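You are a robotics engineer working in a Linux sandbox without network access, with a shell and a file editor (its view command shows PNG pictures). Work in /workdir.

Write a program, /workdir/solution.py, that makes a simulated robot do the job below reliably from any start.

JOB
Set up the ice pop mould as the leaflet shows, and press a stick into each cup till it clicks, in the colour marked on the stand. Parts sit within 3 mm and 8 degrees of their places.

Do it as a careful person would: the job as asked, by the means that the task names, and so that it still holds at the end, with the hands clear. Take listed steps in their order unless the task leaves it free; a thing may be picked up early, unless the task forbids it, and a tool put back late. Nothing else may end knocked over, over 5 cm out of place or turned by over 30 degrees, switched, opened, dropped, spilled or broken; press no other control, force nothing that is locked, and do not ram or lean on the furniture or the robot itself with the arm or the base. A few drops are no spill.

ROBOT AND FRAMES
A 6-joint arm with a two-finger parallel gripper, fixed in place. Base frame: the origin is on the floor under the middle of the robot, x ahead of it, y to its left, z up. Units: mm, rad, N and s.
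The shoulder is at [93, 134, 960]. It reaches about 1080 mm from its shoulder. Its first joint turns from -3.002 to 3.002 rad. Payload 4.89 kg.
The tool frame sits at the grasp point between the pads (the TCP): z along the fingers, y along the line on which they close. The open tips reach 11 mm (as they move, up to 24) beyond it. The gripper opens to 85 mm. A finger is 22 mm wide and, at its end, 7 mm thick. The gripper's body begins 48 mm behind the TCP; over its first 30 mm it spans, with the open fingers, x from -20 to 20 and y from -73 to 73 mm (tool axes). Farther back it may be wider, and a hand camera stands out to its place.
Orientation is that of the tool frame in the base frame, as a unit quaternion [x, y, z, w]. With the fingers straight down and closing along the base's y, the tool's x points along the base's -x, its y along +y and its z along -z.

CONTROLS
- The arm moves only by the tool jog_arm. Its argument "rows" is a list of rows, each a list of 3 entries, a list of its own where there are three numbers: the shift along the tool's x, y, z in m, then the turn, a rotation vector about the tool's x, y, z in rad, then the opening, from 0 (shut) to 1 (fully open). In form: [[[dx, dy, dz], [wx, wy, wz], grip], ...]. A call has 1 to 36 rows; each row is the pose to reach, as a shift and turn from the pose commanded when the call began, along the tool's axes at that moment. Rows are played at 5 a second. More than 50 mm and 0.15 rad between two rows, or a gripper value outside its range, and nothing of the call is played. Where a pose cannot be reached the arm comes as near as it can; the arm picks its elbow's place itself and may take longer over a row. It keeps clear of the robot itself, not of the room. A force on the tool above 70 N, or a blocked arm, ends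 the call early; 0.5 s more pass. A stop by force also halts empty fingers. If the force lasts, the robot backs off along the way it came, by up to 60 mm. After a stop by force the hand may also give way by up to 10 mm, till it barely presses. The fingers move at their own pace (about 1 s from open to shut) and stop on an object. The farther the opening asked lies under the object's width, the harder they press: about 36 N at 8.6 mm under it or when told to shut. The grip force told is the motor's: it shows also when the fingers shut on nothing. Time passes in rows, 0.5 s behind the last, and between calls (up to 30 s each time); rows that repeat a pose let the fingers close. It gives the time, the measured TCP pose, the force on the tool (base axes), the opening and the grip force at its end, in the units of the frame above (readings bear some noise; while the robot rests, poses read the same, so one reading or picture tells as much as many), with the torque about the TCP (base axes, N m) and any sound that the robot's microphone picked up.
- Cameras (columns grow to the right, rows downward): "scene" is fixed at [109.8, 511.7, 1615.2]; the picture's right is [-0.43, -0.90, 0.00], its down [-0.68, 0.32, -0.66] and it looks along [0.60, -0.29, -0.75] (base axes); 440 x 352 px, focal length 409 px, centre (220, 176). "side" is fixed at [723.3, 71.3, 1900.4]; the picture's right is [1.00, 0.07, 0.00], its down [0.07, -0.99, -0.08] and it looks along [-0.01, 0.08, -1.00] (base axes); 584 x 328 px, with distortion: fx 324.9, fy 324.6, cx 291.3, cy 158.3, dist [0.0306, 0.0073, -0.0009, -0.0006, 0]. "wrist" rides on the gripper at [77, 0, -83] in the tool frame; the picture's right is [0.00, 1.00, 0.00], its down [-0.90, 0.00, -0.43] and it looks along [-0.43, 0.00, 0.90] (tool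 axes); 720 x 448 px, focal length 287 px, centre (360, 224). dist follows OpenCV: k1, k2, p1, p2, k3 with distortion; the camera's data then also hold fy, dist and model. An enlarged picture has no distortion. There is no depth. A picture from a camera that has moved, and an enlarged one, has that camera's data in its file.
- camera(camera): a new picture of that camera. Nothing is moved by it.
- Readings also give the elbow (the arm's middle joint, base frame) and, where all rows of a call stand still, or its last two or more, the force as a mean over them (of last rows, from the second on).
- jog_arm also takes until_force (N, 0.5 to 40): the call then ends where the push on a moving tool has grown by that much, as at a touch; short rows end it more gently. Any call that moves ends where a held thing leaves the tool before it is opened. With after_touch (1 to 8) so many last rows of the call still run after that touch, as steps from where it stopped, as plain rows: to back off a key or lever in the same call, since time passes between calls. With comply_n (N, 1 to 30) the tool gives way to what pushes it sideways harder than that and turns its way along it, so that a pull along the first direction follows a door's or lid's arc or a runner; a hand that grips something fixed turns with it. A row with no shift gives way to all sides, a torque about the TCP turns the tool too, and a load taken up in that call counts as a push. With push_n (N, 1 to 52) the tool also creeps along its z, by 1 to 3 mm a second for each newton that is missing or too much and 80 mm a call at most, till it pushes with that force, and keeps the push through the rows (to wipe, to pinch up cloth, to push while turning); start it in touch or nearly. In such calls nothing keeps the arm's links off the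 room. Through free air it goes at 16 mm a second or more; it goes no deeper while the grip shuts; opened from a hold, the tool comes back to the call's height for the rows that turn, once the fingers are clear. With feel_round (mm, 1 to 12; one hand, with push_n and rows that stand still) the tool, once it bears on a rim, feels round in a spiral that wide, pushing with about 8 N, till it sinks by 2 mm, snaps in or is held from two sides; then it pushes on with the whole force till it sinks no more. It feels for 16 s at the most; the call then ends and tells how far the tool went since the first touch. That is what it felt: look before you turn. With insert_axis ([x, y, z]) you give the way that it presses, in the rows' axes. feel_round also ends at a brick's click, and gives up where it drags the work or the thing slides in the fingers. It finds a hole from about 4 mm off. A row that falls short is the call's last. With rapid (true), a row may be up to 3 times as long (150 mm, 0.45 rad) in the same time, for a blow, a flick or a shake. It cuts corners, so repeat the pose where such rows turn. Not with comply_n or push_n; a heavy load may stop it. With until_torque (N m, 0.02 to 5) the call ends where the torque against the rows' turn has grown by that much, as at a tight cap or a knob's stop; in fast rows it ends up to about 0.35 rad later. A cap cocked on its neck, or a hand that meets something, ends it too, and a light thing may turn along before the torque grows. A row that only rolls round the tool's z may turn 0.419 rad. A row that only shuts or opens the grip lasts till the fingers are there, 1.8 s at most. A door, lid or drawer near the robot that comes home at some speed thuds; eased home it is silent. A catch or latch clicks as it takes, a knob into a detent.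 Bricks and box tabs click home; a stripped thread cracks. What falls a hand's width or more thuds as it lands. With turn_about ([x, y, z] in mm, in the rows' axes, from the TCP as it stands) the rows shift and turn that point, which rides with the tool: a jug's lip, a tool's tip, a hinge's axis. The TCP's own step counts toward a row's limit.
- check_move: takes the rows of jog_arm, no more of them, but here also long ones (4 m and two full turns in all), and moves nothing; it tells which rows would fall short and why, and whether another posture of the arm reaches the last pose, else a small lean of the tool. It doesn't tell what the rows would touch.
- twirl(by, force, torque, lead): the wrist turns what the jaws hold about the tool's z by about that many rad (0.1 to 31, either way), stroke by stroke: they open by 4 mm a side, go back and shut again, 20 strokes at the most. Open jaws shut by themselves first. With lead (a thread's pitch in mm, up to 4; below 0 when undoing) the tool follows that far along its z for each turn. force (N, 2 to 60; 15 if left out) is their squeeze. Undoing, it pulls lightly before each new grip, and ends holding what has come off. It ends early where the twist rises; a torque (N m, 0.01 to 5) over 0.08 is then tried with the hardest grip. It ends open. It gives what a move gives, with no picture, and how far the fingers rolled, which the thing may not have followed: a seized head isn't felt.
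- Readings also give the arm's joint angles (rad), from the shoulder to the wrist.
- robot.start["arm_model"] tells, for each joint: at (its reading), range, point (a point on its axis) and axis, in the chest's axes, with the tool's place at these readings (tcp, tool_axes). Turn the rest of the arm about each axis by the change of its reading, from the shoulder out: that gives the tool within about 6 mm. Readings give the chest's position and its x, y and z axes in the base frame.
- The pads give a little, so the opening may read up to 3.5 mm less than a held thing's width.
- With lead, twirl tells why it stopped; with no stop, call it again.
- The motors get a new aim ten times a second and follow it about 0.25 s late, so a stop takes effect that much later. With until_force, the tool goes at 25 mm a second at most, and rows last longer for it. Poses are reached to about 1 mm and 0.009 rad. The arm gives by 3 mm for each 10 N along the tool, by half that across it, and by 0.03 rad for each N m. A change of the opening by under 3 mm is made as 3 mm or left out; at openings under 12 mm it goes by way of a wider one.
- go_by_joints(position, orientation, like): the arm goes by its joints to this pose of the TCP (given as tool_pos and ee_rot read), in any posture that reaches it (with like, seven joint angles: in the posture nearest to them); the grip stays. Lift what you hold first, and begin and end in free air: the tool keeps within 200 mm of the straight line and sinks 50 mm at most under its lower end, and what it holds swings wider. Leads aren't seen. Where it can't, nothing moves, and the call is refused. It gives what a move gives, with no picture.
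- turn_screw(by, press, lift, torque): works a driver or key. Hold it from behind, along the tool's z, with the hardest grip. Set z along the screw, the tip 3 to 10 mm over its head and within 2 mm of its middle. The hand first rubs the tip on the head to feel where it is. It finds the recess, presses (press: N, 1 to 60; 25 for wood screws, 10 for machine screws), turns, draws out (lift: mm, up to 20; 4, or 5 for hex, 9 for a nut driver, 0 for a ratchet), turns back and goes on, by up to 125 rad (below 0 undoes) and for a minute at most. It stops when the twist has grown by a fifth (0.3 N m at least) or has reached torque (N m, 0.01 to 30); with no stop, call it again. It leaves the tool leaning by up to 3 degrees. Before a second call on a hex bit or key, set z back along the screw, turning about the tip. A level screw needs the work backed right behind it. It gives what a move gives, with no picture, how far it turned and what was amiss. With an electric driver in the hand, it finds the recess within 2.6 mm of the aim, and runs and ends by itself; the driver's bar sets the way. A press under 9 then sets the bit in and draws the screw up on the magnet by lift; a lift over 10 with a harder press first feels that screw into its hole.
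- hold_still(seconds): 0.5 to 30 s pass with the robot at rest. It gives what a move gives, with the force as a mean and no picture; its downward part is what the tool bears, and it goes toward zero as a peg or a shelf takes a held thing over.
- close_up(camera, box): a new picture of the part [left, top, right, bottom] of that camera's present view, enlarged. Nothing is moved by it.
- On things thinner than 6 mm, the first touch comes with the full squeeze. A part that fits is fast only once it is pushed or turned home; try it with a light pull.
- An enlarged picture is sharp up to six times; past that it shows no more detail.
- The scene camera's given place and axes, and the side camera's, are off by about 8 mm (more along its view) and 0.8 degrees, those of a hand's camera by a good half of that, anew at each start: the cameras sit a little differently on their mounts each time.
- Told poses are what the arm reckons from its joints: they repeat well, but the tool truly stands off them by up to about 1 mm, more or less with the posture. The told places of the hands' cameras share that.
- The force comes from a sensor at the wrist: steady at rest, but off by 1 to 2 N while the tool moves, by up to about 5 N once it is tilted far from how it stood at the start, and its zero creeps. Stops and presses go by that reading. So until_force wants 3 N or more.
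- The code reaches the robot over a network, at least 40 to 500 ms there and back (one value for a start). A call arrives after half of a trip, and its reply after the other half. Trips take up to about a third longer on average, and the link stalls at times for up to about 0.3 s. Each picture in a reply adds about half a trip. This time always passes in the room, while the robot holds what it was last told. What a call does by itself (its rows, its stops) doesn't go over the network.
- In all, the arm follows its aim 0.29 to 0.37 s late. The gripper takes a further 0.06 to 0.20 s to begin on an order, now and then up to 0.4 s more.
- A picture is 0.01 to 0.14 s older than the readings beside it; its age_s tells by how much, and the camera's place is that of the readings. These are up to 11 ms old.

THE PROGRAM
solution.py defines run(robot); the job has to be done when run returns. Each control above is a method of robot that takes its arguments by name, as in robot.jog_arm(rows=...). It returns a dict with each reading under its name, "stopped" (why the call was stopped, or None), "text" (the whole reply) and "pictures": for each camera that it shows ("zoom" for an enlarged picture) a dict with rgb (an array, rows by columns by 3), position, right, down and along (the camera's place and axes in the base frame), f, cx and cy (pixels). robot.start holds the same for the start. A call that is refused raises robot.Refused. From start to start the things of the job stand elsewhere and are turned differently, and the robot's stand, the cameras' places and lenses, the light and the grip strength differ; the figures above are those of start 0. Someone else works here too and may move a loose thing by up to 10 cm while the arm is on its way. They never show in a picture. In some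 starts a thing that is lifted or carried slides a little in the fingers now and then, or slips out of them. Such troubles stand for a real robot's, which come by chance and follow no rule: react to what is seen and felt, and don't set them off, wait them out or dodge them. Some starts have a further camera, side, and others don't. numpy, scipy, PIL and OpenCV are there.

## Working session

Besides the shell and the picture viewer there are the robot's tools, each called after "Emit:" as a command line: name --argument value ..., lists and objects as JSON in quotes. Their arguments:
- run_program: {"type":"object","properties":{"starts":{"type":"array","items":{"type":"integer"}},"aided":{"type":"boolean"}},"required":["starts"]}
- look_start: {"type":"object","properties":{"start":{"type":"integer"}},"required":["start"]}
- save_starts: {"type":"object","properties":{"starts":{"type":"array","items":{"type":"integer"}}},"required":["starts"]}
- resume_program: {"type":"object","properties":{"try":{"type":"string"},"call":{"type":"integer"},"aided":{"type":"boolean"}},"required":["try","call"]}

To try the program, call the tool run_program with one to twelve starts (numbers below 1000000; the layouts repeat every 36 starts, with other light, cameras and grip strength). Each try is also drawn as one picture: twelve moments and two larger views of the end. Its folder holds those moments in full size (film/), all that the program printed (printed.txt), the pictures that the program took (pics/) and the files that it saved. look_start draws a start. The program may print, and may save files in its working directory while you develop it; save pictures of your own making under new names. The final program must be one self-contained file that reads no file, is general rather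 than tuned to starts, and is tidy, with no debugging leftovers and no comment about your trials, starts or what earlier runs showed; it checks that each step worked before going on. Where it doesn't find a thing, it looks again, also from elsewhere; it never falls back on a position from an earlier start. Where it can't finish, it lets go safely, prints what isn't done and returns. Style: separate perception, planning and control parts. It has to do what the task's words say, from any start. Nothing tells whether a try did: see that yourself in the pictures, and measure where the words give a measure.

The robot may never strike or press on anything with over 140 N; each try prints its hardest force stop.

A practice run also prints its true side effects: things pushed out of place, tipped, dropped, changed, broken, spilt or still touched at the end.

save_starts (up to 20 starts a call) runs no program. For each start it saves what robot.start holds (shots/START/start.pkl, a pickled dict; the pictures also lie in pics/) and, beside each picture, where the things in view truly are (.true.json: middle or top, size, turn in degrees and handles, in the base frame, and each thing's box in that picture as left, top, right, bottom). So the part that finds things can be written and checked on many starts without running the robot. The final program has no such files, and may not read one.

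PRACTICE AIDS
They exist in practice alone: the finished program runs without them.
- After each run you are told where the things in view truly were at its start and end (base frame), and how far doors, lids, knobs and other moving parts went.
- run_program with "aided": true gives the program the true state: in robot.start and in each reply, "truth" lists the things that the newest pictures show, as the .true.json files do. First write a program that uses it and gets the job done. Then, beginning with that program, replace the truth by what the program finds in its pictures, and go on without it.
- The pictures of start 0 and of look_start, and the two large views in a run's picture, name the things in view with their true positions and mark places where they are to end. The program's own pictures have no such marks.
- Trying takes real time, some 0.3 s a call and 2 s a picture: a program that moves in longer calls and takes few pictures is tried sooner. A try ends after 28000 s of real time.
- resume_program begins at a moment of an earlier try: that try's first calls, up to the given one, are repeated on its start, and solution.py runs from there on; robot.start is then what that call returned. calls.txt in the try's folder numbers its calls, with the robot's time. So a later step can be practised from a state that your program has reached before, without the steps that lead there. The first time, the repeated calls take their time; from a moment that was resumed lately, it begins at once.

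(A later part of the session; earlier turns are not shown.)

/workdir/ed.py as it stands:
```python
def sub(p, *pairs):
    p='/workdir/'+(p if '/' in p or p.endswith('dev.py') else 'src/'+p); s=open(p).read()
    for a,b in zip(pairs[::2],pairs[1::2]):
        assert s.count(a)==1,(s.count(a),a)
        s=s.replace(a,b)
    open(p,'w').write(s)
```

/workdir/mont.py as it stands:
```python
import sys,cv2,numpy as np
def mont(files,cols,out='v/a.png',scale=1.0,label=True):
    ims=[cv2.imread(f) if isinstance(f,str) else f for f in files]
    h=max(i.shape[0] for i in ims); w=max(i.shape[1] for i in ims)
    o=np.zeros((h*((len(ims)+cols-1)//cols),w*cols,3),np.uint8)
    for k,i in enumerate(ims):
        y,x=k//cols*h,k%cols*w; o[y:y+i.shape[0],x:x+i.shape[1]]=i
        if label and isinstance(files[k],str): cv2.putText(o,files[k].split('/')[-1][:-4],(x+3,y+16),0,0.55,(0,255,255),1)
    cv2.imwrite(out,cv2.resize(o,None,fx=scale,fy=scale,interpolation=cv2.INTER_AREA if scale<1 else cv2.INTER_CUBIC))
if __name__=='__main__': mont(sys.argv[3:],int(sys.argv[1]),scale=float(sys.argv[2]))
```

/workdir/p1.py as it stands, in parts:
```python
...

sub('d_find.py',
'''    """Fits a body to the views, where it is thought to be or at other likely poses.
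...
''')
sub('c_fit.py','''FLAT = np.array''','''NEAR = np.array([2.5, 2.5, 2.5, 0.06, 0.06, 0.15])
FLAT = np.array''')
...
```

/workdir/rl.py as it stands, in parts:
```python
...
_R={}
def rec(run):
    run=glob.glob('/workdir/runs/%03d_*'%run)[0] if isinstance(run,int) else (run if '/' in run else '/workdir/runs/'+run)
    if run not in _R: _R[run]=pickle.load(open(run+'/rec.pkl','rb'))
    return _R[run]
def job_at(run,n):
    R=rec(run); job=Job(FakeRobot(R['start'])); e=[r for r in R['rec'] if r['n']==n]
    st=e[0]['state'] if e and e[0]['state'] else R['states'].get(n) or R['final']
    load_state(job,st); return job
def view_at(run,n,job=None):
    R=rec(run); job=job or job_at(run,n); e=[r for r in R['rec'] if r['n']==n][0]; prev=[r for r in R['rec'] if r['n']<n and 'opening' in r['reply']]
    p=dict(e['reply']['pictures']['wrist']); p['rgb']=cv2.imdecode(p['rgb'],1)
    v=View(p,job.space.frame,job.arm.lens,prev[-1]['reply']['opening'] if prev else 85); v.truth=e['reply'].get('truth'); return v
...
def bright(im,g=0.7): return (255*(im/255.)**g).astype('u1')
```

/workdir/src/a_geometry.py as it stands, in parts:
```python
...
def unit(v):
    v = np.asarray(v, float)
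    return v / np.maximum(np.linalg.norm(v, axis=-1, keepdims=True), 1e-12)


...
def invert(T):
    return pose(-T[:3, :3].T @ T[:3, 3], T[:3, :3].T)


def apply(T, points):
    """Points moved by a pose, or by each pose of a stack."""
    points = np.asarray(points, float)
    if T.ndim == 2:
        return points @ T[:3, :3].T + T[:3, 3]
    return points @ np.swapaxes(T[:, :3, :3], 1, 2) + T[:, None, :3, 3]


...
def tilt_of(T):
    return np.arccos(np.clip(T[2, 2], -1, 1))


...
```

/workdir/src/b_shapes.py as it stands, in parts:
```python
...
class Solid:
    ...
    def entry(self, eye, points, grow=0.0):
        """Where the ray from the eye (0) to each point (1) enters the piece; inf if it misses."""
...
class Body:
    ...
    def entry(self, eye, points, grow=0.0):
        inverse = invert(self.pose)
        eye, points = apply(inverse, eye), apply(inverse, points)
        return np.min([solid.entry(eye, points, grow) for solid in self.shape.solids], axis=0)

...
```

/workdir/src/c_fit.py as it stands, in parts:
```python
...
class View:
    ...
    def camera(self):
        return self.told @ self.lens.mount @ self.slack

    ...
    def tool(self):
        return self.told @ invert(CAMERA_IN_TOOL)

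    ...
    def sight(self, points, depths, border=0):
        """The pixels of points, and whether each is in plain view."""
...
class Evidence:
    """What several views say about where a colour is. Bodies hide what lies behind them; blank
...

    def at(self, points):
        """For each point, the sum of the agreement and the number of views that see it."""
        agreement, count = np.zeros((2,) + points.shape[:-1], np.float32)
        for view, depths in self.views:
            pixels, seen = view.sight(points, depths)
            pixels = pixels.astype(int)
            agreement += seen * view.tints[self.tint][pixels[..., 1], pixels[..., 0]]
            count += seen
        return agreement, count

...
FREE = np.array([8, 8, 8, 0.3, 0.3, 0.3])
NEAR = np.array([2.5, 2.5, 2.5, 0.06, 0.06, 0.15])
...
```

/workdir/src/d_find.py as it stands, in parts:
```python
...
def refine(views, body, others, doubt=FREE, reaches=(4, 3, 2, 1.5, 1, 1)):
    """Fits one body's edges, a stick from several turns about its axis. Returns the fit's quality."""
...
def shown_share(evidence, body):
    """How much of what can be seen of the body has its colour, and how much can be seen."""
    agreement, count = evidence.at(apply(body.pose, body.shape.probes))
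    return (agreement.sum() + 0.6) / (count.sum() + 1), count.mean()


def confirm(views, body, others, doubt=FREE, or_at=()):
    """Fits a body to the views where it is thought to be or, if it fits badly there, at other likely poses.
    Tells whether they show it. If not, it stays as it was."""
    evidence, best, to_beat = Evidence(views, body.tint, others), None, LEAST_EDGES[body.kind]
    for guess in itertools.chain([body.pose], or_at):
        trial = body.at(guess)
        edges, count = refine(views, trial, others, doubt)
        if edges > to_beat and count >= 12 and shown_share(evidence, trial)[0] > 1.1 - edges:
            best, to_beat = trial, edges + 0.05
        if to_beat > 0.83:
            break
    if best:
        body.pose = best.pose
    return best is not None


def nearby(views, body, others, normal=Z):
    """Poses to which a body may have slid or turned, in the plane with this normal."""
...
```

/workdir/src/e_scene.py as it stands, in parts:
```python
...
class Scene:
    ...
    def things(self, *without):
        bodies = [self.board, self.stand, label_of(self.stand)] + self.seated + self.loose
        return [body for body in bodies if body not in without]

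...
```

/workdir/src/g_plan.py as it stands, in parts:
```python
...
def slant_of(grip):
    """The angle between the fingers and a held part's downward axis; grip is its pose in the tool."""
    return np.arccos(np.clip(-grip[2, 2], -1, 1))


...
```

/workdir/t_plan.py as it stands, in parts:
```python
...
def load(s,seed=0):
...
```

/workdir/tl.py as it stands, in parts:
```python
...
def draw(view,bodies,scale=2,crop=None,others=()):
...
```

```bash
cd /workdir && cat dev.py; cat rl.py; cat t_grip.py; cat t14.py; cat lg.sh; ls; ls tries | tail -40
```

```text
# ---------------------------------------------------------------- development wrapper
import pickle, traceback, time as _time
MAXCALLS, MAXSETBACKS, _SB = 900, 8, [0]
_LOG = open('dev.log', 'w'); _REC = []; _N = [0]
DEG = np.array([1, 1, 1, 57.3, 57.3, 57.3])
np.set_printoptions(precision=1, suppress=True, linewidth=200)
def LOG(*a):
    print('[%d]' % _N[0], *[round(float(x), 2) if isinstance(x, (float, np.floating)) else x for x in a], file=_LOG, flush=True)
def show(b): return '%s %s %s yaw %.1f tilt %.1f head %.0f'%(b.kind,b.tint,b.pose[:3,3].round(1),np.degrees(yaw_of(b.pose)),np.degrees(tilt_of(b.pose)),np.degrees(np.arctan2(b.pose[1,2],b.pose[0,2])))
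def _bodies(bs): return [(b.kind, b.tint, b.pose.copy()) for b in bs if b.kind != 'clutter']
def dump_state(job):
    sc = job.scene
    return dict(frame=job.space.frame, mount=job.arm.lens.mount, gain=job.arm.lens.gain, aim=job.arm.aim, error=job.arm.error,
                asked=job.arm.asked_opening, board=sc.board.pose, stand=sc.stand.pose, front=sc.front, marks=list(sc.marks), clicked=[s.clicked for s in sc.seats],
                loose=_bodies(sc.loose), seats=[_bodies([s.part])[0] if s.part else None for s in sc.seats],
                clutter=np.packbits(sc.clutter[0].shape.solids[0].distances < 0) if sc.clutter else None,
                held=sc.loose.index(job.hand.held) if job.hand and job.hand.held in sc.loose else None, grip=job.hand.grip if job.hand else None)
def load_state(job, d):
    job.space.frame = d['frame']; a = job.arm; a.lens.mount, a.lens.gain, a.aim, a.error, a.asked_opening = d['mount'], d['gain'], d['aim'], d['error'], d['asked']
    mk = lambda k, t, P: Body(k, SHAPES[k], P, t)
    sc = job.scene = Scene([s for st in job.steps for s in st], Body('board', BOARD, d['board'], 'wood'), mk('stand', 'white', d['stand']), [mk(*b) for b in d['loose']], d['front'])
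    sc.marks = d['marks']
    for s, b in zip(sc.seats, d['seats']): s.part = b and mk(*b)
    if d['clutter'] is not None:
        g = grid(*AREA, (5, 340), step=Heap.STEP); f = np.unpackbits(d['clutter'])[:g[..., 0].size].reshape(g.shape[:-1]) > 0
        sc.clutter = [Body('clutter', Shape(plain=[Heap(g, f)]), np.eye(4))]
    job.hand = Hand(a, sc); job.planner = Planner(job.space, sc, job.steps); job.surveys = 1
    for s, c in zip(sc.seats, d.get('clicked', [])): s.clicked = c
    if d['held'] is not None: job.hand.held, job.hand.grip = sc.loose[d['held']], d['grip']
class Recorder:
    def __init__(self, robot):
        self._r = robot; self.start = robot.start; self.Refused = robot.Refused; self.job = None
    def __getattr__(self, name):
        def call(**kw):
            _N[0] += 1
            if len(_REC) > MAXCALLS or _SB[0] > MAXSETBACKS: raise KeyboardInterrupt('development limit')
            state = dump_state(self.job) if name == 'camera' and self.job and self.job.scene else None
            r = getattr(self._r, name)(**kw)
            opts = {k: v for k, v in kw.items() if k != 'rows'}
            if name == 'jog_arm':
                extra = [l for l in r['text'].split('\n') if l.split(':')[0] not in ('time', 'tool_pos', 'ee_rot', 'ft_force', 'mean force', 'torque', 'opening', 'finger_force', 'joint angles', 'elbow', 'chest position', 'chest axes', 'truth') and not l.startswith('joints allow')]
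                if opts or extra or not np.any(kw['rows'][-1][0]) or np.abs(kw['rows'][-1][0]).max() < 1e-6:
                    F = invert(self.job.space.frame)
                    LOG('    jog', len(kw['rows']), opts, 't', r['time'], apply(F, r['tool_pos']), 'F', F[:3, :3] @ r['ft_force'], 'op', r['opening'], 'ff', r['finger_force'], ' / '.join(e.replace('the force on the tool changed by as much as was asked', 'force').split('; the commanded')[0] for e in extra)[:200])
            rec = {k: v for k, v in r.items() if k != 'pictures'}
            rec['pictures'] = {k: dict(p, rgb=cv2.imencode('.png', p['rgb'])[1]) for k, p in r.get('pictures', {}).items()}
            _REC.append(dict(n=_N[0], name=name, kw=kw, reply=rec, state=state, frame=self.job.space.frame))
            return r
        return call
_STATES = {}
def _wrap(owner, name, before=None, after=None):
    f = owner[name] if isinstance(owner, dict) else getattr(owner, name)
    def g(*a, **k):
        c = before(*a, **k) if before else None
        r = f(*a, **k)
        if after: after(r, c, *a, **k)
        return r
    if isinstance(owner, dict): owner[name] = g
    else: setattr(owner, name, g)
_Q = [None, None]; _INSURVEY = [False]
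def _setq(i):
    def f(r, *a, **k): _Q[i] = r
    return f
def _best(r, *a, **k): _Q[0] = r if _Q[0] is None or r[0] > _Q[0][0] else _Q[0]
_wrap(globals(), 'refine', after=_best); _wrap(globals(), 'shown_share', after=_setq(1))
def _conf(r, c, views, body, *a, **k):
    if not _INSURVEY[0] or not r: LOG('   confirm', r, show(body), 'moved', step_between(c, body.pose) * DEG, 'edges %.2f/%d' % _Q[0], 'share %.2f/%.2f' % _Q[1])
_wrap(globals(), 'confirm', before=lambda v, b, *a, **k: (_Q.__setitem__(0, None), b.pose.copy())[1], after=_conf)
_wrap(Scene, 'follow_mould', after=lambda r, c, s, *v: LOG('   follow', s.stand.pose[:3, 3]))
_wrap(Scene, 'refit_mould', before=lambda s, v: s.stand.pose.copy(), after=lambda r, c, s, v: LOG('   mould', r, s.stand.pose[:3, 3], 'yaw %.2f' % np.degrees(yaw_of(s.stand.pose))))
def _upd(r, c, s, v):
    _INSURVEY[0] = False
    LOG('SURVEY', len(v), 'views; marks', s.marks, 'seated', len(s.seated), 'loose', len(s.loose), 'board', s.board.pose[:2, 3], 'yaw %.1f' % np.degrees(yaw_of(s.board.pose)))
    for b in s.loose: LOG('     ', show(b))
_wrap(Scene, 'update', before=lambda s, v: _INSURVEY.__setitem__(0, True), after=_upd)
_lean = lambda T: np.degrees(np.arccos(np.clip(-T[2, 2], -1, 1)))
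def _adv(job, seat, m):
    _STATES[_N[0]] = dump_state(job); grip = invert(m.grasp.tool) @ m.part.pose; f = m.grasp.hold.flats
    LOG('ADVANCE', seat.name, 't', job.arm.reply['time'], 'cpu %.0f' % _time.process_time(), '|', show(m.part), '->', type(m.goal).__name__ + ' loosely' * m.goal.loosely + ' in place' * m.goal.in_place,
        'stem' * (f is STEM_FLATS) + 'disc' * bool(m.grasp.hold.width == DISC_TOP), 'cost %.1f+%.1f w %.0f/%.0f slant %.0f lean %.0f/%.0f' % (m.grasp.cost, m.placing.cost, m.grasp.hold.width, m.grasp.opening, np.degrees(slant_of(grip)), _lean(m.grasp.tool), _lean(m.placing.tool)))
_wrap(Job, 'advance', before=_adv)
_oldwork = Job.work
def _work(self):
    try: _oldwork(self)
    except Exception: LOG(traceback.format_exc()); raise
Job.work = _work
_wrap(Planner, 'next_move', after=lambda r, c, *a: r is None and LOG('NO MOVE'))
_wrap(Scene, 'put_in', after=lambda r, c, s, p, seat: LOG('  SEATED', seat.name))
_wrap(Hand, '_hover', after=lambda r, c, h, g: LOG('   hover:', '' if r.goal is g else 'FALLBACK ' + type(r.goal).__name__, 'tool', r.tool[:3, 3], 'part', r.part[:3, 3], 'lean %.0f' % _lean(r.tool), 'grip', h.grip[:3, 3], 'slant %.1f' % np.degrees(slant_of(h.grip)), 'off', step_between(h.arm.pose, shift(z=r.goal.lift) @ r.tool) * DEG))
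_wrap(Surveyor, '_reframe', after=lambda r, c, s, P, *a, **k: LOG('reframe', step_between(np.eye(4), P) * DEG))
_oldinit = Setback.__init__
def _sb(self, *a): _oldinit(self, *a); LOG('SETBACK', *a); _SB[0] += 0 if isinstance(self, SecondThought) else 1
Setback.__init__ = _sb
RESUME = None
def run(robot):
    rec = Recorder(robot)
    if RESUME:
        old = pickle.load(open('/workdir/runs/%s/rec.pkl' % RESUME[0], 'rb'))
        rec.start = dict(old['start'], **robot.start); rec.start['arm_model'] = old['start']['arm_model']; _N[0] = RESUME[1]
    job = rec.job = Job(rec)
    if RESUME: load_state(job, old['states'][RESUME[1]])
    try: experiment(job, rec) if 'experiment' in globals() else job.run()
    except BaseException:
        LOG(traceback.format_exc()); print(traceback.format_exc()[-300:])
    finally:
        pickle.dump(dict(rec=_REC, states=_STATES, start=dict(rec.start), final=dump_state(job) if job.scene else None), open('rec.pkl', 'wb'))
        LOG('END cpu %.0f' % _time.process_time())
# load recorded runs
exec(open('/workdir/tl.py').read())
_d=open('/workdir/dev.py').read(); exec(_d[_d.index('def _bodies'):_d.index('class Recorder')])
class FakeRobot:
    Refused=Exception
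    def __init__(s,start): s.start=start
_R={}
def rec(run):
    run=glob.glob('/workdir/runs/%03d_*'%run)[0] if isinstance(run,int) else (run if '/' in run else '/workdir/runs/'+run)
    if run not in _R: _R[run]=pickle.load(open(run+'/rec.pkl','rb'))
    return _R[run]
def job_at(run,n):
    R=rec(run); job=Job(FakeRobot(R['start'])); e=[r for r in R['rec'] if r['n']==n]
    st=e[0]['state'] if e and e[0]['state'] else R['states'].get(n) or R['final']
    load_state(job,st); return job
def view_at(run,n,job=None):
    R=rec(run); job=job or job_at(run,n); e=[r for r in R['rec'] if r['n']==n][0]; prev=[r for r in R['rec'] if r['n']<n and 'opening' in r['reply']]
    p=dict(e['reply']['pictures']['wrist']); p['rgb']=cv2.imdecode(p['rgb'],1)
    v=View(p,job.space.frame,job.arm.lens,prev[-1]['reply']['opening'] if prev else 85); v.truth=e['reply'].get('truth'); return v
def truth(v,job,name):
    F=invert(job.space.frame)
    return [(t['name'],apply(F,t['centre']).round(1),t['yaw'],t['tilt']) for t in v.truth or [] if name in t['name']]
def bright(im,g=0.7): return (255*(im/255.)**g).astype('u1')
exec(open('rl.py').read())
CASES='v/gripcases.pkl'
def cases():
    for run in sorted(glob.glob('runs/01[89]_*')):
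        R=rec('/workdir/'+run)
        for r in R['rec']:
            if r['name']=='camera' and r['state'] and r['state']['held'] is not None:
                job=job_at('/workdir/'+run,r['n']); v=view_at('/workdir/'+run,r['n'],job); h=job.hand; part=h.held; part.pose=v.tool@h.grip
                F=invert(job.space.frame); ts=[(np.linalg.norm(apply(F,t['centre'])-part.middle),apply(F,t['centre']),t['tilt']) for t in v.truth or [] if part.kind in t['name']]
                if not ts: continue
                d,c,tilt=min(ts,key=lambda t:t[0])
                if d>25: continue
                flat=None
                if part.kind!='cup':
                    i=np.argmax(np.abs(h.grip[1,:3]))
                    if abs(h.grip[1,i])>0.995: flat=np.eye(3)[i]
                doubt=FREE if flat is None else np.r_[8-6.5*flat,0.02+0.28*flat]
                yield run[5:],r['n'],job,v,part,doubt,c,tilt
def err(part,c,tilt): return np.r_[part.middle-c,np.degrees(tilt_of(part.pose))-tilt]
if __name__=='__main__':
  rows=[]
  for run,n,job,v,part,doubt,c,tilt in cases():
    prior=part.pose.copy(); e0=err(part,c,tilt); others=job.scene.things(part)
    out=[]
    def trial(P,d):
        b=part.at(P); q=refine([v],b,others,d); s=shown_share(Evidence([v],part.tint,others),b)[0]
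        st=step_between(prior,b.pose); 
        out.append((q[0],q[1],s,np.linalg.norm(b.middle-part.middle),np.degrees(np.arccos(np.clip(prior[:3,2]@b.pose[:3,2],-1,1))),*err(b,c,tilt)))
    trial(prior,np.minimum(doubt,[.3,.3,.3,.004,.004,.004])); trial(prior,np.minimum(doubt,[1,1,1,.015,.015,.015])); trial(prior,doubt)
    for a in np.arange(6)*np.pi/3: trial(v.tool@shift(7*np.cos(a),0,7*np.sin(a))@invert(v.tool)@prior,doubt)
    rows.append((run,n,part.kind,part.tint,np.degrees(slant_of(job.hand.grip)),e0,np.array(out)))
  pickle.dump(rows,open(CASES,'wb')); print(len(rows))
exec(open('/workdir/rl.py').read())
run='024_start15'; R=rec(run)
ims=[]
def outline(im,v,b,s,o):
    for so in b.shape.solids:
        p=v.project(apply(b.pose,so.points))[0]
        cv2.polylines(im,[cv2.convexHull(((p-o)*s*8).astype('i4'))],True,(0,0,255),1,cv2.LINE_AA,3)
for n in (199,201):
    job=job_at(run,n); v=view_at(run,n,job); h=job.hand; part=h.held; part.pose=v.tool@h.grip; others=job.scene.things(part)
    doubt=np.r_[2.5-Y,0.02+0.03*Y]
    for k,g in enumerate([part.pose]+list(nearby([v],part,others,v.tool[:3,1]))[:3]):
        t=part.at(g); e=refine([v],t,others,doubt); gr=invert(v.tool)@t.pose
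        print(n,k,'%.2f/%d'%e,gr[:3,3].round(1),'slant %.1f'%np.degrees(slant_of(gr)))
        im=draw(v,[t],scale=3,others=others); outline(im,v,t,3,0); ims.append(im[190*3:320*3,305*3:415*3])
cv2.imwrite('/tmp/a.png',np.vstack([np.hstack(ims[i:i+4]) for i in (0,4)]))
#!/bin/bash
# lg.sh RUN [from to]
f=$(ls -d /workdir/runs/$1)/dev.log
if [ -z "$2" ]; then grep -E "ADVANCE|FALLBACK|SETBACK|NO MOVE|END|Error|thud|pop" $f | sed -e 's/ t [0-9.]* cpu [0-9]* |/ |/' -e 's/ADVANCE //' -e 's/  */ /g' | cut -c1-160; else awk -F'[][]' -v a=$2 -v b=$3 '($2>=a && $2<=b)' $f | grep -v "^\[[0-9]*\]       [a-z]" | sed -e 's/ t [0-9.]* / /' -e 's/  */ /g' -e "s/'until_force'://" | cut -c1-170; fi
bod2.py
build.py
dev.py
dims.py
e1.py
e2.py
e3.py
e4.py
ed.py
kin.py
lay.py
lg.sh
mont.py
p1.py
p2.py
p3.py
pics
rl.py
runs
shots
solution.py
src
src_bak1
src_old1
start0
t1.py
t10.py
t11.py
t12.py
t13.py
t14.py
t2.py
t3.py
t4.py
t5.py
t6.py
t7.py
t8.py
t_cal.py
t_dbg.py
t_dense.py
t_find.py
t_fing.py
t_grip.py
t_hand.py
t_loc.py
t_plan.py
t_reach.py
t_route.py
t_y.py
tl.py
v
x1.py
x_rail.py
xl.py
xlib.pyls: cannot access 'tries': No such file or directory
```

View /tmp/a.png

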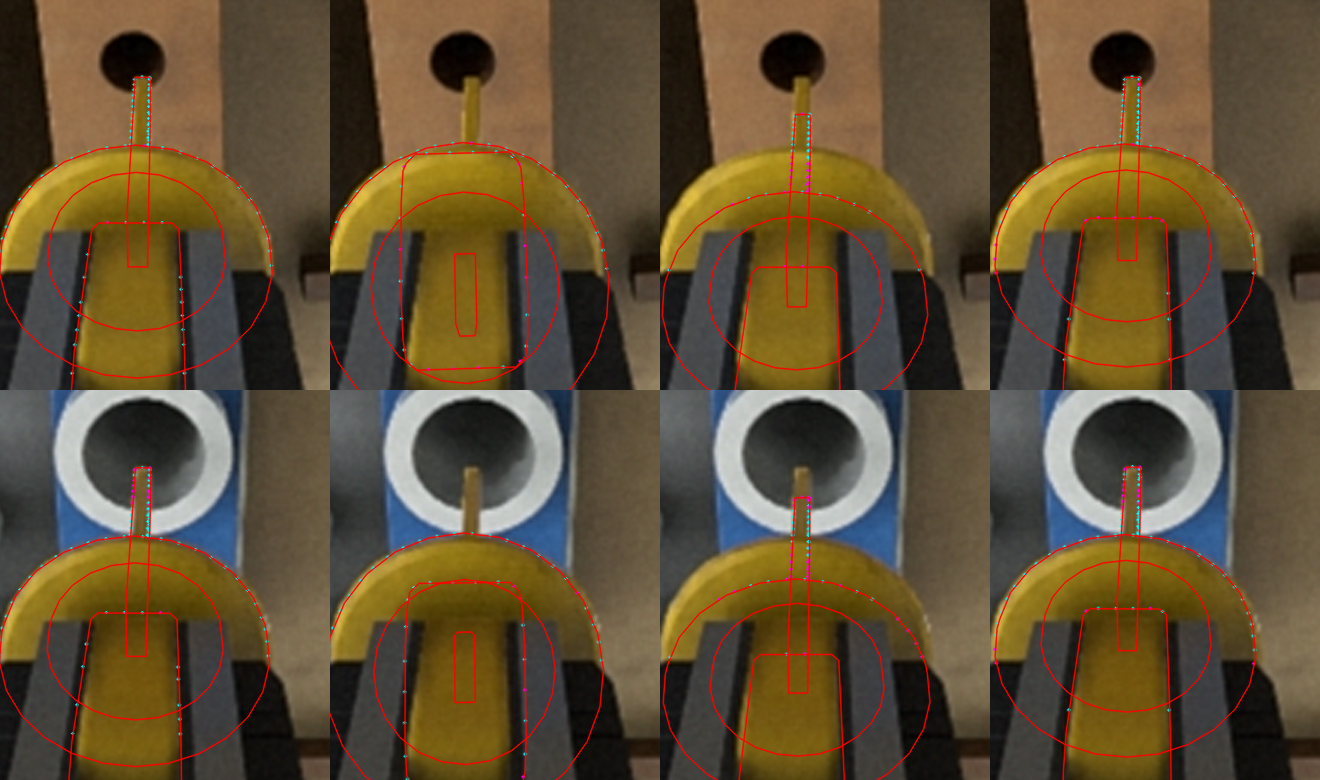

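```bash
cd /workdir && cat t13.py; OMP_NUM_THREADS=1 python3 t13.py 18; cat tl.py; ls runs | tail -45 | tr '\n' ' '
```

```text
exec(open('/workdir/rl.py').read())
for d in sorted(glob.glob('runs/0[12][0-9]_*/rec.pkl')):
    run=d.split('/')[1]
    if int(run[:3])<int(sys.argv[1]): continue
    R=rec(run)['rec']
    for i,e in enumerate(R):
        if 'left the tool' in str(e['reply'].get('stopped')):
            F=invert(e['frame']); 
            def tr(r): return [(t['name'],tuple(apply(F,t['centre']).round().astype(int).tolist()),t['tilt']) for t in r['reply'].get('truth',[]) if any(k in t['name'] for k in('stick','cup','rail'))]
            before=set(x for r in R[max(i-60,0):i] for x in tr(r)); 
            new=[]
            for r in R[i:i+22]:
                for x in tr(r):
                    if x not in new and not any(x[0]==b[0] and np.linalg.norm(np.subtract(x[1],b[1]))<4 for b in before): new.append(x)
            print(run,e['n'],'tool',apply(F,e['reply']['tool_pos']).round(),'ff',R[i-2]['reply'].get('finger_force'),new[:4])
    _R.clear()
018_start3 232 tool [-305.  -77.  259.] ff 26.1 [('yellow pop stick', (-253, -21, 32), 110), ('yellow pop stick', (-253, -22, 33), 110)]
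018_start3 342 tool [-401.  -88.  139.] ff 21.1 [('yellow pop stick', (-388, -56, 23), 105), ('yellow pop stick', (-388, -55, 23), 105)]
019_start2 63 tool [-201.  102.   73.] ff 0.0 []
019_start9 140 tool [-13.  69. 260.] ff 18.6 [('mould cup', (-20, 170, 15), 85), ('mould cup', (-20, 171, 15), 85)]
024_start13 50 tool [ 46.  -5. 170.] ff 42.9 [('blue rail', (36, -118, 34), 21), ('yellow pop stick', (-33, -108, 23), 104), ('blue rail', (-32, -404, -734), 0), ('yellow pop stick', (-37, -110, 24), 107)]
024_start19 328 tool [ 177. -120.  209.] ff 42.8 [('red pop stick', (104, -117, 27), 105), ('yellow pop stick', (33, -123, 24), 104), ('red pop stick', (120, -103, 24), 110)]
024_start2 49 tool [220. 206.  84.] ff 0.1 [('green pop stick', (256, 207, 23), 105), ('green pop stick', (256, 206, 23), 104)]
024_start2 163 tool [-110.  -41.  260.] ff 17.0 [('mould cup', (-130, -109, 18), 83), ('mould cup', (-120, -106, 18), 84)]
024_start2 313 tool [-88.  99. 259.] ff 30.1 [('green pop stick', (58, 152, 24), 94), ('green pop stick', (55, 159, 24), 106)]
024_start5 257 tool [-412.  -34.  139.] ff 44.7 [('red pop stick', (-450, -96, 23), 106), ('red pop stick', (-454, -93, 22), 104)]
024_start6 51 tool [ 99.   2. 170.] ff 31.9 [('blue rail', (108, 151, 18), 9)]
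024_start6 99 tool [-161.   -5.  145.] ff 0.0 []
024_start6 290 tool [ 129. -103.  140.] ff 27.7 [('green pop stick', (300, -146, 24), 107), ('green pop stick', (298, -140, 24), 110)]
024_start7 66 tool [218. 103.  84.] ff 0.0 []
024_start7 333 tool [-446.   11.  108.] ff 43.2 [('green pop stick', (-479, -64, 21), 95), ('green pop stick', (-463, -70, 23), 110)]
# offline test helpers
import pickle,glob,sys,time,os
for _f in sorted(glob.glob('/workdir/src/*.py')): exec(compile(open(_f).read(),_f,'exec'))
np.set_printoptions(precision=2,suppress=True,linewidth=200)
from mont import mont
import lay
DEG=np.array([1,1,1,57.3,57.3,57.3])
def draw(view,bodies,scale=2,crop=None,others=()):
    im=cv2.resize(view.rgb[...,::-1],None,fx=scale,fy=scale,interpolation=cv2.INTER_CUBIC)
    for b in bodies:
        if not len(b.shape.edges) or b.tint is None: continue
        m=match_edges(view,b,view.depths([o for o in list(bodies)+list(others) if o is not b]),1)
        if m is None: continue
        for a,f in zip(view.project(apply(b.pose,m.points))[0],m.found):
            cv2.circle(im,tuple(((a*scale-0.5)*8).astype(int)),8,(255,255,0) if f>0.5 else (255,0,255),-1,cv2.LINE_AA,3)
    if crop is not None:
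        c=(view.project(crop[0])[0]*scale).astype(int); h=int(crop[1]*scale)
        im=cv2.copyMakeBorder(im,h,h,h,h,cv2.BORDER_CONSTANT); c=np.clip(c,0,view.size*scale); im=im[c[1]:c[1]+2*h,c[0]:c[0]+2*h]
    return im
def show(b): return '%s %s %s yaw %.0f tilt %.1f head %.0f'%(b.kind,b.tint,b.pose[:3,3].round(1),np.degrees(yaw_of(b.pose)),np.degrees(tilt_of(b.pose)),np.degrees(np.arctan2(b.pose[1,2],b.pose[0,2])))
SURVEYS={int(r.split('start')[1]):r for r in sorted(glob.glob('/workdir/runs/00[89]_*'))}
VERB=False
def DEBUG(*a):
    if VERB: print('   ',*[round(float(x),2) if isinstance(x,(float,np.floating)) else x for x in a])
EXTRA=0
010_start0 011_start0 012_start0 013_start0 014_start0 015_start0 016_start0 017_start0 018_start1 018_start2 018_start3 019_start12 019_start14 019_start19 019_start2 019_start7 019_start9 020_start2 021_start7 022_start10 022_start11 022_start12 022_start13 022_start14 022_start15 022_start19 022_start4 022_start5 022_start6 022_start7 022_start8 023_start4 023_start5 024_start10 024_start11 024_start12 024_start13 024_start14 024_start15 024_start19 024_start2 024_start5 024_start6 024_start7 024_start8 
```

```bash
cd /workdir && cp -r src src_bak2 && python3 - <<'E'
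from ed import sub
sub('d_find.py','''def confirm(views, body, others, doubt=FREE, or_at=()):''','''def spill(evidence, body):
    """How much of the ground just round the body's outline has its colour, too."""
    edges = body.shape.edges[~body.shape.is_mouth]
    halo = apply(body.pose, edges[:, 0] + 4 * unit(edges[:, 2] + edges[:, 3]))
    beside = [np.isinf(body.entry(view.camera[:3, 3], halo, grow=2)) for view, _ in evidence.views]
    agreement, count = evidence.at(halo, beside)
    return agreement.sum() / (count.sum() + 5)


def confirm(views, body, others, doubt=FREE, or_at=()):''')
sub('c_fit.py','''    def at(self, points):
        """For each point, the sum of the agreement and the number of views that see it."""
        agreement, count = np.zeros((2,) + points.shape[:-1], np.float32)
        for view, depths in self.views:
            pixels, seen = view.sight(points, depths)
            pixels = pixels.astype(int)
''','''    def at(self, points, masks=itertools.repeat(True)):
        """For each point, the sum of the agreement and the number of views that see it.
        A mask for each view may leave points out."""
        agreement, count = np.zeros((2,) + points.shape[:-1], np.float32)
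        for (view, depths), mask in zip(self.views, masks):
            pixels, seen = view.sight(points, depths)
            pixels, seen = pixels.astype(int), seen & mask
''')
E
cat > t15.py <<'E'
exec(open('/workdir/rl.py').read())
from multiprocessing import Pool
def do(run):
    R=rec(run); rows=[]
    for r in R['rec']:
        if r['name']=='camera' and r['state'] and r['state']['held'] is not None:
            job=job_at(run,r['n']); v=view_at(run,r['n'],job); h=job.hand; part=h.held; part.pose=v.tool@h.grip
            F=invert(job.space.frame); ts=[(np.linalg.norm(apply(F,t['centre'])-part.middle),apply(F,t['centre']),t['tilt']) for t in v.truth or [] if part.kind in t['name']]
            if not ts: continue
            d,c,tilt=min(ts,key=lambda t:t[0])
            if d>25: continue
            doubt=NEAR
            if part.kind!='cup':
                i=np.argmax(np.abs(h.grip[1,:3]))
                if abs(h.grip[1,i])>0.995: flat=np.eye(3)[i]; doubt=np.r_[2.5-flat,0.02+0.03*flat]
            others=job.scene.things(part); ev=Evidence([v],part.tint,others); ev2=Evidence([v],part.tint,others,[b for b in others if b.tint==part.tint or b.kind=='label'])
            out=[]
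            for g in [part.pose]+list(nearby([v],part,others,v.tool[:3,1])):
                b=part.at(g); q=refine([v],b,others,doubt)
                out.append((q[0],q[1],shown_share(ev,b)[0],spill(ev2,b),np.linalg.norm(b.middle-part.middle),*(b.middle-c),np.degrees(tilt_of(b.pose))-tilt))
            rows.append((run,r['n'],part.kind,part.tint,np.array(out)))
    _R.clear(); return rows
if __name__=='__main__':
    rows=sum(Pool(2).map(do,[d.split('/')[1] for d in sorted(glob.glob('runs/024_*')+glob.glob('runs/019_*'))],1),[])
    pickle.dump(rows,open('v/grip2.pkl','wb')); print(len(rows))
E
time OMP_NUM_THREADS=1 python3 t15.py
```

```text
636
real	2m17.119s
user	4m18.169s
sys	0m3.433s
```

```bash
cd /workdir && cat > t16.py <<'E'
import pickle,numpy as np
np.set_printoptions(precision=2,suppress=True,linewidth=200)
rows=pickle.load(open('v/grip2.pkl','rb')); L=dict(rail=.5,cup=.55,stick=.45)
def pick(o,kind,w,bias,stop=0.83):
    best,tb=None,-9
    for i,(e,n,s,sp,*_) in enumerate(o):
        m=e-w*sp
        if e>L[kind] and m>tb and n>=12 and s>1.1-e: best,tb=i,m+bias
        if tb>stop: break
    return best
for kind in ('rail','cup','stick'):
    rs=[r for r in rows if r[2]==kind]
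    E=lambda o:np.maximum(np.linalg.norm(o[...,5:8],axis=-1)/3,np.abs(o[...,8])/4)
    al=np.vstack([r[4] for r in rs]); good=E(al)<1; bad=(E(al)>2)&(al[:,0]>L[kind])
    print(kind,len(rs),'spill good',np.percentile(al[good,3],[50,90,99,100]),'bad',bad.sum(),np.percentile(al[bad,3],[0,10,50,90]) if bad.any() else '')
    for w,b,st in ((0,.05,.83),(.5,.05,.83),(1,.05,.83),(1,.05,.78),(1,.1,.83),(2,.05,.83)):
        p=[pick(r[4],kind,w,b,st) for r in rs]; e=np.array([E(r[4][i]) if i is not None else -1 for r,i in zip(rs,p)])
        print('  ',w,b,st,'none',(e<0).sum(),'>1',(e>1).sum(),'>2',(e>2).sum(),[(r[0][4:],r[1],round(float(x),1)) for r,x in zip(rs,e) if x>1.6][:8])
E
python3 t16.py
```

```text
rail 121 spill good [0.   0.   0.27 0.33] bad 31 [0.   0.   0.   0.18]
   0 0.05 0.83 none 2 >1 5 >2 0 [('start7', 97, 1.7)]
   0.5 0.05 0.83 none 2 >1 5 >2 0 [('start7', 97, 1.7)]
   1 0.05 0.83 none 2 >1 5 >2 0 [('start7', 97, 1.7)]
   1 0.05 0.78 none 2 >1 5 >2 0 [('start7', 97, 1.7)]
   1 0.1 0.83 none 2 >1 5 >2 0 [('start7', 97, 1.7)]
   2 0.05 0.83 none 2 >1 5 >2 0 [('start7', 97, 1.7)]
cup 210 spill good [0.03 0.13 0.49 0.7 ] bad 39 [0.   0.   0.09 0.66]
   0 0.05 0.83 none 0 >1 0 >2 0 []
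   0.5 0.05 0.83 none 0 >1 0 >2 0 []
   1 0.05 0.83 none 0 >1 0 >2 0 []
   1 0.05 0.78 none 0 >1 0 >2 0 []
   1 0.1 0.83 none 0 >1 0 >2 0 []
   2 0.05 0.83 none 0 >1 0 >2 0 []
stick 305 spill good [0.   0.02 0.08 0.27] bad 981 [0.   0.   0.09 0.26]
   0 0.05 0.83 none 0 >1 121 >2 17 [('start12', 242, 1.9), ('start14', 27, 2.3), ('start14', 29, 2.5), ('start2', 538, 3.0), ('start2', 542, 2.5), ('start9', 286, 2.3), ('start9', 288, 2.0), ('start11', 371, 1.6)]
   0.5 0.05 0.83 none 0 >1 119 >2 15 [('start12', 242, 1.9), ('start14', 27, 2.3), ('start14', 29, 2.0), ('start2', 538, 3.0), ('start2', 542, 2.5), ('start9', 288, 2.0), ('start11', 371, 1.6), ('start12', 254, 1.6)]
   1 0.05 0.83 none 0 >1 119 >2 15 [('start12', 242, 1.9), ('start14', 27, 2.3), ('start14', 29, 2.0), ('start2', 538, 3.0), ('start2', 542, 2.5), ('start9', 288, 2.0), ('start11', 371, 1.6), ('start12', 254, 1.6)]
   1 0.05 0.78 none 0 >1 121 >2 17 [('start12', 242, 1.9), ('start14', 27, 2.3), ('start14', 29, 2.0), ('start2', 538, 3.0), ('start2', 542, 2.5), ('start9', 286, 2.3), ('start9', 288, 2.0), ('start9', 290, 6.2)]
   1 0.1 0.83 none 0 >1 120 >2 15 [('start12', 242, 1.9), ('start14', 27, 2.3), ('start14', 29, 2.5), ('start2', 538, 3.0), ('start2', 542, 2.5), ('start9', 286, 2.3), ('start9', 288, 2.0), ('start9', 290, 6.2)]
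   2 0.05 0.83 none 0 >1 118 >2 15 [('start12', 242, 1.9), ('start14', 27, 2.3), ('start14', 29, 2.0), ('start2', 538, 3.0), ('start2', 542, 2.5), ('start11', 371, 1.6), ('start12', 254, 1.6), ('start12', 256, 1.6)]
```

```bash
cd /workdir && cat >> t16.py <<'E'
print()
rs=[r for r in rows if r[2]=='stick']
P=np.array([r[4][pick(r[4],'stick',1,.05)] for r in rs]); print(np.percentile(P[:,5:],[1,10,50,90,99],axis=0))
for r,p in zip(rs,P):
    if E(p)>2: print(r[0],r[1],r[3],p,'first',r[4][0][[0,1,3]],'bestE',E(r[4]).min().round(1))
r=[r for r in rs if r[0]=='024_start15' and r[1]==201][0]; print(r[4])
E
python3 t16.py | tail -32
```

```text
   1 0.05 0.78 none 0 >1 121 >2 17 [('start12', 242, 1.9), ('start14', 27, 2.3), ('start14', 29, 2.0), ('start2', 538, 3.0), ('start2', 542, 2.5), ('start9', 286, 2.3), ('start9', 288, 2.0), ('start9', 290, 6.2)]
   1 0.1 0.83 none 0 >1 120 >2 15 [('start12', 242, 1.9), ('start14', 27, 2.3), ('start14', 29, 2.5), ('start2', 538, 3.0), ('start2', 542, 2.5), ('start9', 286, 2.3), ('start9', 288, 2.0), ('start9', 290, 6.2)]
   2 0.05 0.83 none 0 >1 118 >2 15 [('start12', 242, 1.9), ('start14', 27, 2.3), ('start14', 29, 2.0), ('start2', 538, 3.0), ('start2', 542, 2.5), ('start11', 371, 1.6), ('start12', 254, 1.6), ('start12', 256, 1.6)]

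[[-2.24 -2.25 -6.62 -8.35]
 [-1.42 -0.37 -3.3  -1.09]
 [-0.07  0.85 -1.44  0.04]
 [ 1.69  2.48 -0.05  1.68]
 [ 3.85  5.34  5.07  8.19]]
019_start14 27 green [  0.46 122.     0.95   0.01   7.83   2.04  -0.82   6.29   9.21] first [  0.33 115.     0.12] bestE 2.3
019_start14 29 green [  0.52 116.     0.99   0.05   7.16   0.08   0.48  -0.39   8.13] first [  0.48 119.     0.09] bestE 2.0
019_start2 538 yellow [ 0.83 46.    0.88  0.    0.54  0.16 -0.04  5.08 11.96] first [ 0.83 46.    0.  ] bestE 2.8
019_start2 542 yellow [ 0.97 50.    0.97  0.    0.47  1.73  3.85 -6.19 -9.25] first [ 0.97 50.    0.  ] bestE 2.3
019_start9 288 green [  0.81 141.     0.79   0.03  11.12   1.5   -0.04   2.11   8.19] first [  0.61 140.     0.03] bestE 0.6
024_start14 296 red [ 0.82 43.    0.96  0.    0.86 -1.68  2.31 -8.44 -1.93] first [ 0.82 43.    0.  ] bestE 1.2
024_start15 203 yellow [  0.85  60.     0.98   0.11   5.14   6.13  -7.53  -4.77 -28.89] first [ 0.77 51.    0.1 ] bestE 5.9
024_start15 205 yellow [  0.78  47.     0.96   0.1    4.63   7.08  -6.05  -9.06 -25.37] first [ 0.68 58.    0.05] bestE 6.1
024_start15 207 yellow [ 0.73 52.    0.97  0.01 14.62  6.32 -7.36  6.51 -8.51] first [ 0.62 54.    0.02] bestE 3.9
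024_start19 248 yellow [ 0.87 41.    0.93  0.    0.78 -1.44  0.17  2.75  9.25] first [ 0.87 41.    0.  ] bestE 2.2
024_start19 295 green [  0.85 107.     0.99   0.     5.54  -0.19   5.61  -5.54   0.36] first [  0.73 111.     0.  ] bestE 0.3
024_start19 297 green [  0.81 109.     0.99   0.     2.75  -0.3    5.37  -4.86  -2.18] first [ 0.82 91.    0.07] bestE 0.8
024_start5 183 red [ 0.8  55.    0.73  0.    6.48  0.74  5.48 -7.16 -2.9 ] first [ 0.7 62.   0. ] bestE 0.5
024_start5 185 red [ 0.88 54.    0.72  0.    0.97  1.05  4.25 -6.64 -2.71] first [ 0.88 54.    0.  ] bestE 1.1
024_start8 235 green [ 0.78 41.    0.93  0.    5.5   1.21  1.65  5.95  0.58] first [ 0.71 42.    0.  ] bestE 0.5
[[ 0.7  78.    0.82  0.    1.21 -0.9   0.7  -1.87  0.18]
 [ 0.76 52.    0.99  0.02  9.25  6.08  0.36  4.37 33.91]
 [ 0.42 61.    0.84  0.34  6.81  5.27  0.86 -0.71  0.32]
 [ 0.7  75.    0.74  0.    5.62  0.92  0.69 -5.91  0.41]
 [ 0.39 90.    0.65  0.    8.65 -2.78  0.77 -9.42  0.84]
 [ 0.37 97.    0.6   0.    5.26 -6.64  0.76 -2.15  0.65]
 [ 0.68 87.    0.79  0.    3.16 -2.73  0.87  2.07  0.07]
 [ 0.44 74.    0.78  0.21  6.36  1.11  0.93  4.92  0.18]]
```

```bash
cd /workdir && cat > t14.py <<'E'
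exec(open('/workdir/rl.py').read())
rows=pickle.load(open('v/grip2.pkl','rb'))
E=lambda o:np.maximum(np.linalg.norm(o[...,5:8],axis=-1)/3,np.abs(o[...,8])/4)
ims=[[],[]]
for run,n in (('024_start19',295),('024_start5',183),('024_start8',235),('019_start9',288)):
    o=[r for r in rows if r[0]==run and r[1]==n][0][4]
    job=job_at(run,n); v=view_at(run,n,job); h=job.hand; part=h.held; part.pose=v.tool@h.grip; others=job.scene.things(part)
    i=np.argmax(np.abs(h.grip[1,:3])); flat=np.eye(3)[i]; doubt=np.r_[2.5-flat,0.02+0.03*flat] if abs(h.grip[1,i])>0.995 else NEAR
    gs=[part.pose]+list(nearby([v],part,others,v.tool[:3,1]))
    for row,k in enumerate((np.argmin(E(o)),np.argmax(o[:,0]))):
        t=part.at(gs[k]); e=refine([v],t,others,doubt); gr=invert(v.tool)@t.pose
        print(run,n,k,'%.2f/%d'%e,gr[:3,3].round(1),'slant %.1f'%np.degrees(slant_of(gr)),o[k,5:])
        ims[row].append(draw(v,[t],scale=2,others=others,crop=(part.middle,85)))
cv2.imwrite('/tmp/a.png',bright(np.vstack([np.hstack(r) for r in ims])))
E
OMP_NUM_THREADS=1 python3 t14.py
```

```text
024_start19 295 7 0.92/114 [12.  -1.  28.7] slant 29.7 [-0.46  0.49 -0.77  0.24]
024_start19 295 7 0.92/114 [12.  -1.  28.7] slant 29.7 [-0.46  0.49 -0.77  0.24]
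024_start5 183 5 0.88/52 [-15.3   0.6  30.1] slant 69.7 [ 0.57  1.14 -1.04 -0.74]
024_start5 183 5 0.88/52 [-15.3   0.6  30.1] slant 69.7 [ 0.57  1.14 -1.04 -0.74]
024_start8 235 0 0.71/42 [-6.8 -0.2 37.5] slant 14.1 [0.77 1.09 0.42 1.66]
024_start8 235 6 0.81/49 [-9.5 -0.1 43. ] slant 12.3 [ 0.32  0.48 -5.67  3.45]
019_start9 288 5 0.92/140 [25.3 -0.2 23.1] slant 74.6 [ 1.5  -1.05  0.4  -0.12]
019_start9 288 5 0.92/140 [25.3 -0.2 23.1] slant 74.6 [ 1.5  -1.05  0.4  -0.12]
```

```bash
cd /workdir && sed -i 's/; ev2=Evidence.*$/; ev2=ev/' t15.py && time OMP_NUM_THREADS=1 python3 t15.py && cat > t16.py <<'E'
import pickle,numpy as np,itertools
np.set_printoptions(precision=2,suppress=True,linewidth=200)
rows=pickle.load(open('v/grip2.pkl','rb')); L=dict(rail=.5,cup=.55,stick=.45)
rows=[r for r in rows if not(r[0]=='024_start15' and r[1]>201)]
def pick(o,kind,w,bias,stop,c,dw):
    best,tb=None,-9
    for i,(e,n,s,sp,d,*_) in enumerate(o):
        m=e-w*sp+c*np.log(max(n,1)/max(o[0,1],1))-dw*min(d,8)-(bias if i else 0)
        if e>L[kind] and m>tb and n>=12 and s>1.1-e: best,tb=i,m
        if tb>stop: break
    return best
E=lambda o:np.maximum(np.linalg.norm(o[...,5:8]-(0,.8,-1.4),axis=-1)/3,np.abs(o[...,8])/4)
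if __name__=='__main__':
  for kind in ('stick','rail','cup'):
    rs=[r for r in rows if r[2]==kind]; print(kind,'oracle',[(np.array([E(r[4]).min() for r in rs])>t).sum() for t in (1,1.5,2)]); res=[]
    for a in itertools.product((0,1),(0.02,.05,.1),(.78,.85,.9,2),(0,.15,.3),(0,.01)):
        p=[pick(r[4],kind,*a) for r in rs]; e=np.array([E(r[4][i]) if i is not None else 0 for r,i in zip(rs,p)])
        res.append((round(float(np.mean(np.minimum(e,4)**2)),3),a,[int((e>t).sum()) for t in (1,1.5,2,4)]))
    for r in sorted(res)[:8 if kind=='stick' else 2]+[r for r in res if r[1] in((0,.05,.78,0,0),(1,.05,.9,0,0),(1,.05,.9,.15,0))]: print('  ',r)
E
python3 t16.py
```

```text
636
stick oracle [np.int64(19), np.int64(7), np.int64(5)]
   (0.683, (1, 0.1, 0.78, 0.15, 0), [45, 12, 8, 0])
   (0.683, (1, 0.1, 0.78, 0.3, 0), [45, 12, 8, 0])
   (0.685, (0, 0.05, 0.78, 0, 0.01), [45, 13, 8, 0])
   (0.685, (1, 0.05, 0.78, 0, 0.01), [45, 13, 8, 0])
   (0.685, (1, 0.1, 0.78, 0, 0.01), [45, 13, 8, 0])
   (0.685, (1, 0.1, 0.85, 0, 0.01), [45, 13, 8, 0])
   (0.685, (1, 0.1, 0.9, 0, 0.01), [45, 13, 8, 0])
   (0.685, (1, 0.1, 2, 0, 0.01), [45, 13, 8, 0])
   (0.761, (0, 0.05, 0.78, 0, 0), [48, 15, 10, 1])
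   (0.78, (1, 0.05, 0.9, 0, 0), [49, 17, 13, 0])
   (0.74, (1, 0.05, 0.9, 0.15, 0), [49, 15, 11, 0])
rail oracle [np.int64(5), np.int64(2), np.int64(0)]
   (0.367, (0, 0.02, 0.78, 0, 0), [7, 2, 0, 0])
   (0.367, (0, 0.02, 0.78, 0, 0.01), [7, 2, 0, 0])
   (0.367, (0, 0.05, 0.78, 0, 0), [7, 2, 0, 0])
   (0.367, (1, 0.05, 0.9, 0, 0), [7, 2, 0, 0])
   (0.367, (1, 0.05, 0.9, 0.15, 0), [7, 2, 0, 0])
cup oracle [np.int64(2), np.int64(0), np.int64(0)]
   (0.399, (0, 0.02, 0.9, 0, 0.01), [9, 0, 0, 0])
   (0.399, (0, 0.02, 0.9, 0.15, 0.01), [9, 0, 0, 0])
   (0.4, (0, 0.05, 0.78, 0, 0), [9, 0, 0, 0])
   (0.4, (1, 0.05, 0.9, 0, 0), [9, 0, 0, 0])
   (0.4, (1, 0.05, 0.9, 0.15, 0), [9, 0, 0, 0])
real	2m6.530s
user	3m52.819s
sys	0m3.480s
```

```bash
cd /workdir && cat > t17.py <<'E'
from t16 import *
rs=[r for r in rows if r[2]=='stick']
for a in ((1,.05,.85,.15,.005),(1,.1,.8,.15,0),(1,.08,.88,.2,0)):
  print(a)
  for r in rs:
    o=r[4]; i=pick(o,'stick',*a); j=np.argmin(E(o))
    if E(o[i])>1.5: print(' ',r[0],r[1],i,o[i,[0,1,3,4]],'E%.1f'%E(o[i]),'| best',j,o[j,[0,1,3,4]],'E%.1f'%E(o[j]))
E
python3 t17.py
```

```text
(1, 0.05, 0.85, 0.15, 0.005)
  019_start12 242 0 [ 0.94 43.    0.    0.74] E2.3 | best 7 [ 0.8  39.    0.03  6.63] E1.0
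  019_start14 27 3 [  0.46 122.     0.01   7.83] E2.7 | best 0 [  0.33 115.     0.12   1.72] E2.6
  019_start14 29 0 [  0.48 119.     0.09   0.83] E2.1 | best 3 [  0.52 116.     0.05   7.16] E2.0
  019_start2 538 0 [ 0.83 46.    0.    0.54] E3.0 | best 3 [ 0.78 47.    0.    6.45] E2.8
  019_start2 542 0 [ 0.97 50.    0.    0.47] E2.3 | best 6 [ 0.75 48.    0.    6.1 ] E2.3
  024_start12 346 3 [ 0.87 80.    0.    5.79] E1.8 | best 0 [ 0.78 85.    0.    1.49] E1.0
  024_start14 296 0 [ 0.82 43.    0.08  0.86] E2.5 | best 6 [ 0.33 60.    0.15  5.89] E0.7
  024_start14 341 0 [ 0.82 87.    0.    4.03] E1.7 | best 5 [ 0.68 88.    0.    6.97] E0.6
  024_start19 248 0 [ 0.87 41.    0.    0.78] E2.3 | best 3 [ 0.84 48.    0.02  6.37] E2.2
  024_start19 297 5 [  0.81 109.     0.     2.75] E1.9 | best 7 [ 0.81 95.    0.08  4.62] E0.9
  024_start19 435 2 [ 0.91 35.    0.    7.01] E2.5 | best 0 [ 0.86 33.    0.03  0.7 ] E1.7
  024_start19 437 2 [ 0.91 40.    0.    6.16] E2.0 | best 3 [ 0.8  36.    0.03  6.7 ] E1.9
  024_start5 181 0 [ 0.84 58.    0.    1.54] E1.7 | best 5 [ 0.64 58.    0.    5.6 ] E0.9
  024_start5 185 0 [ 0.88 54.    0.    0.97] E2.1 | best 6 [ 0.92 53.    0.    5.56] E0.6
(1, 0.1, 0.8, 0.15, 0)
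  019_start12 242 0 [ 0.94 43.    0.    0.74] E2.3 | best 7 [ 0.8  39.    0.03  6.63] E1.0
  019_start14 27 3 [  0.46 122.     0.01   7.83] E2.7 | best 0 [  0.33 115.     0.12   1.72] E2.6
  019_start14 29 0 [  0.48 119.     0.09   0.83] E2.1 | best 3 [  0.52 116.     0.05   7.16] E2.0
  019_start2 538 0 [ 0.83 46.    0.    0.54] E3.0 | best 3 [ 0.78 47.    0.    6.45] E2.8
  019_start2 542 0 [ 0.97 50.    0.    0.47] E2.3 | best 6 [ 0.75 48.    0.    6.1 ] E2.3
  024_start14 296 0 [ 0.82 43.    0.08  0.86] E2.5 | best 6 [ 0.33 60.    0.15  5.89] E0.7
  024_start14 341 0 [ 0.82 87.    0.    4.03] E1.7 | best 5 [ 0.68 88.    0.    6.97] E0.6
  024_start19 248 0 [ 0.87 41.    0.    0.78] E2.3 | best 3 [ 0.84 48.    0.02  6.37] E2.2
  024_start19 435 0 [ 0.86 33.    0.03  0.7 ] E1.7 | best 0 [ 0.86 33.    0.03  0.7 ] E1.7
  024_start19 437 2 [ 0.91 40.    0.    6.16] E2.0 | best 3 [ 0.8  36.    0.03  6.7 ] E1.9
  024_start5 181 0 [ 0.84 58.    0.    1.54] E1.7 | best 5 [ 0.64 58.    0.    5.6 ] E0.9
  024_start5 185 0 [ 0.88 54.    0.    0.97] E2.1 | best 6 [ 0.92 53.    0.    5.56] E0.6
(1, 0.08, 0.88, 0.2, 0)
  019_start12 242 0 [ 0.94 43.    0.    0.74] E2.3 | best 7 [ 0.8  39.    0.03  6.63] E1.0
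  019_start14 27 3 [  0.46 122.     0.01   7.83] E2.7 | best 0 [  0.33 115.     0.12   1.72] E2.6
  019_start14 29 0 [  0.48 119.     0.09   0.83] E2.1 | best 3 [  0.52 116.     0.05   7.16] E2.0
  019_start2 538 0 [ 0.83 46.    0.    0.54] E3.0 | best 3 [ 0.78 47.    0.    6.45] E2.8
  019_start2 542 0 [ 0.97 50.    0.    0.47] E2.3 | best 6 [ 0.75 48.    0.    6.1 ] E2.3
  024_start14 296 0 [ 0.82 43.    0.08  0.86] E2.5 | best 6 [ 0.33 60.    0.15  5.89] E0.7
  024_start14 341 0 [ 0.82 87.    0.    4.03] E1.7 | best 5 [ 0.68 88.    0.    6.97] E0.6
  024_start19 248 0 [ 0.87 41.    0.    0.78] E2.3 | best 3 [ 0.84 48.    0.02  6.37] E2.2
  024_start19 435 2 [ 0.91 35.    0.    7.01] E2.5 | best 0 [ 0.86 33.    0.03  0.7 ] E1.7
  024_start19 437 7 [ 0.94 38.    0.    6.63] E2.2 | best 3 [ 0.8  36.    0.03  6.7 ] E1.9
  024_start5 181 0 [ 0.84 58.    0.    1.54] E1.7 | best 5 [ 0.64 58.    0.    5.6 ] E0.9
  024_start5 185 0 [ 0.88 54.    0.    0.97] E2.1 | best 6 [ 0.92 53.    0.    5.56] E0.6
```

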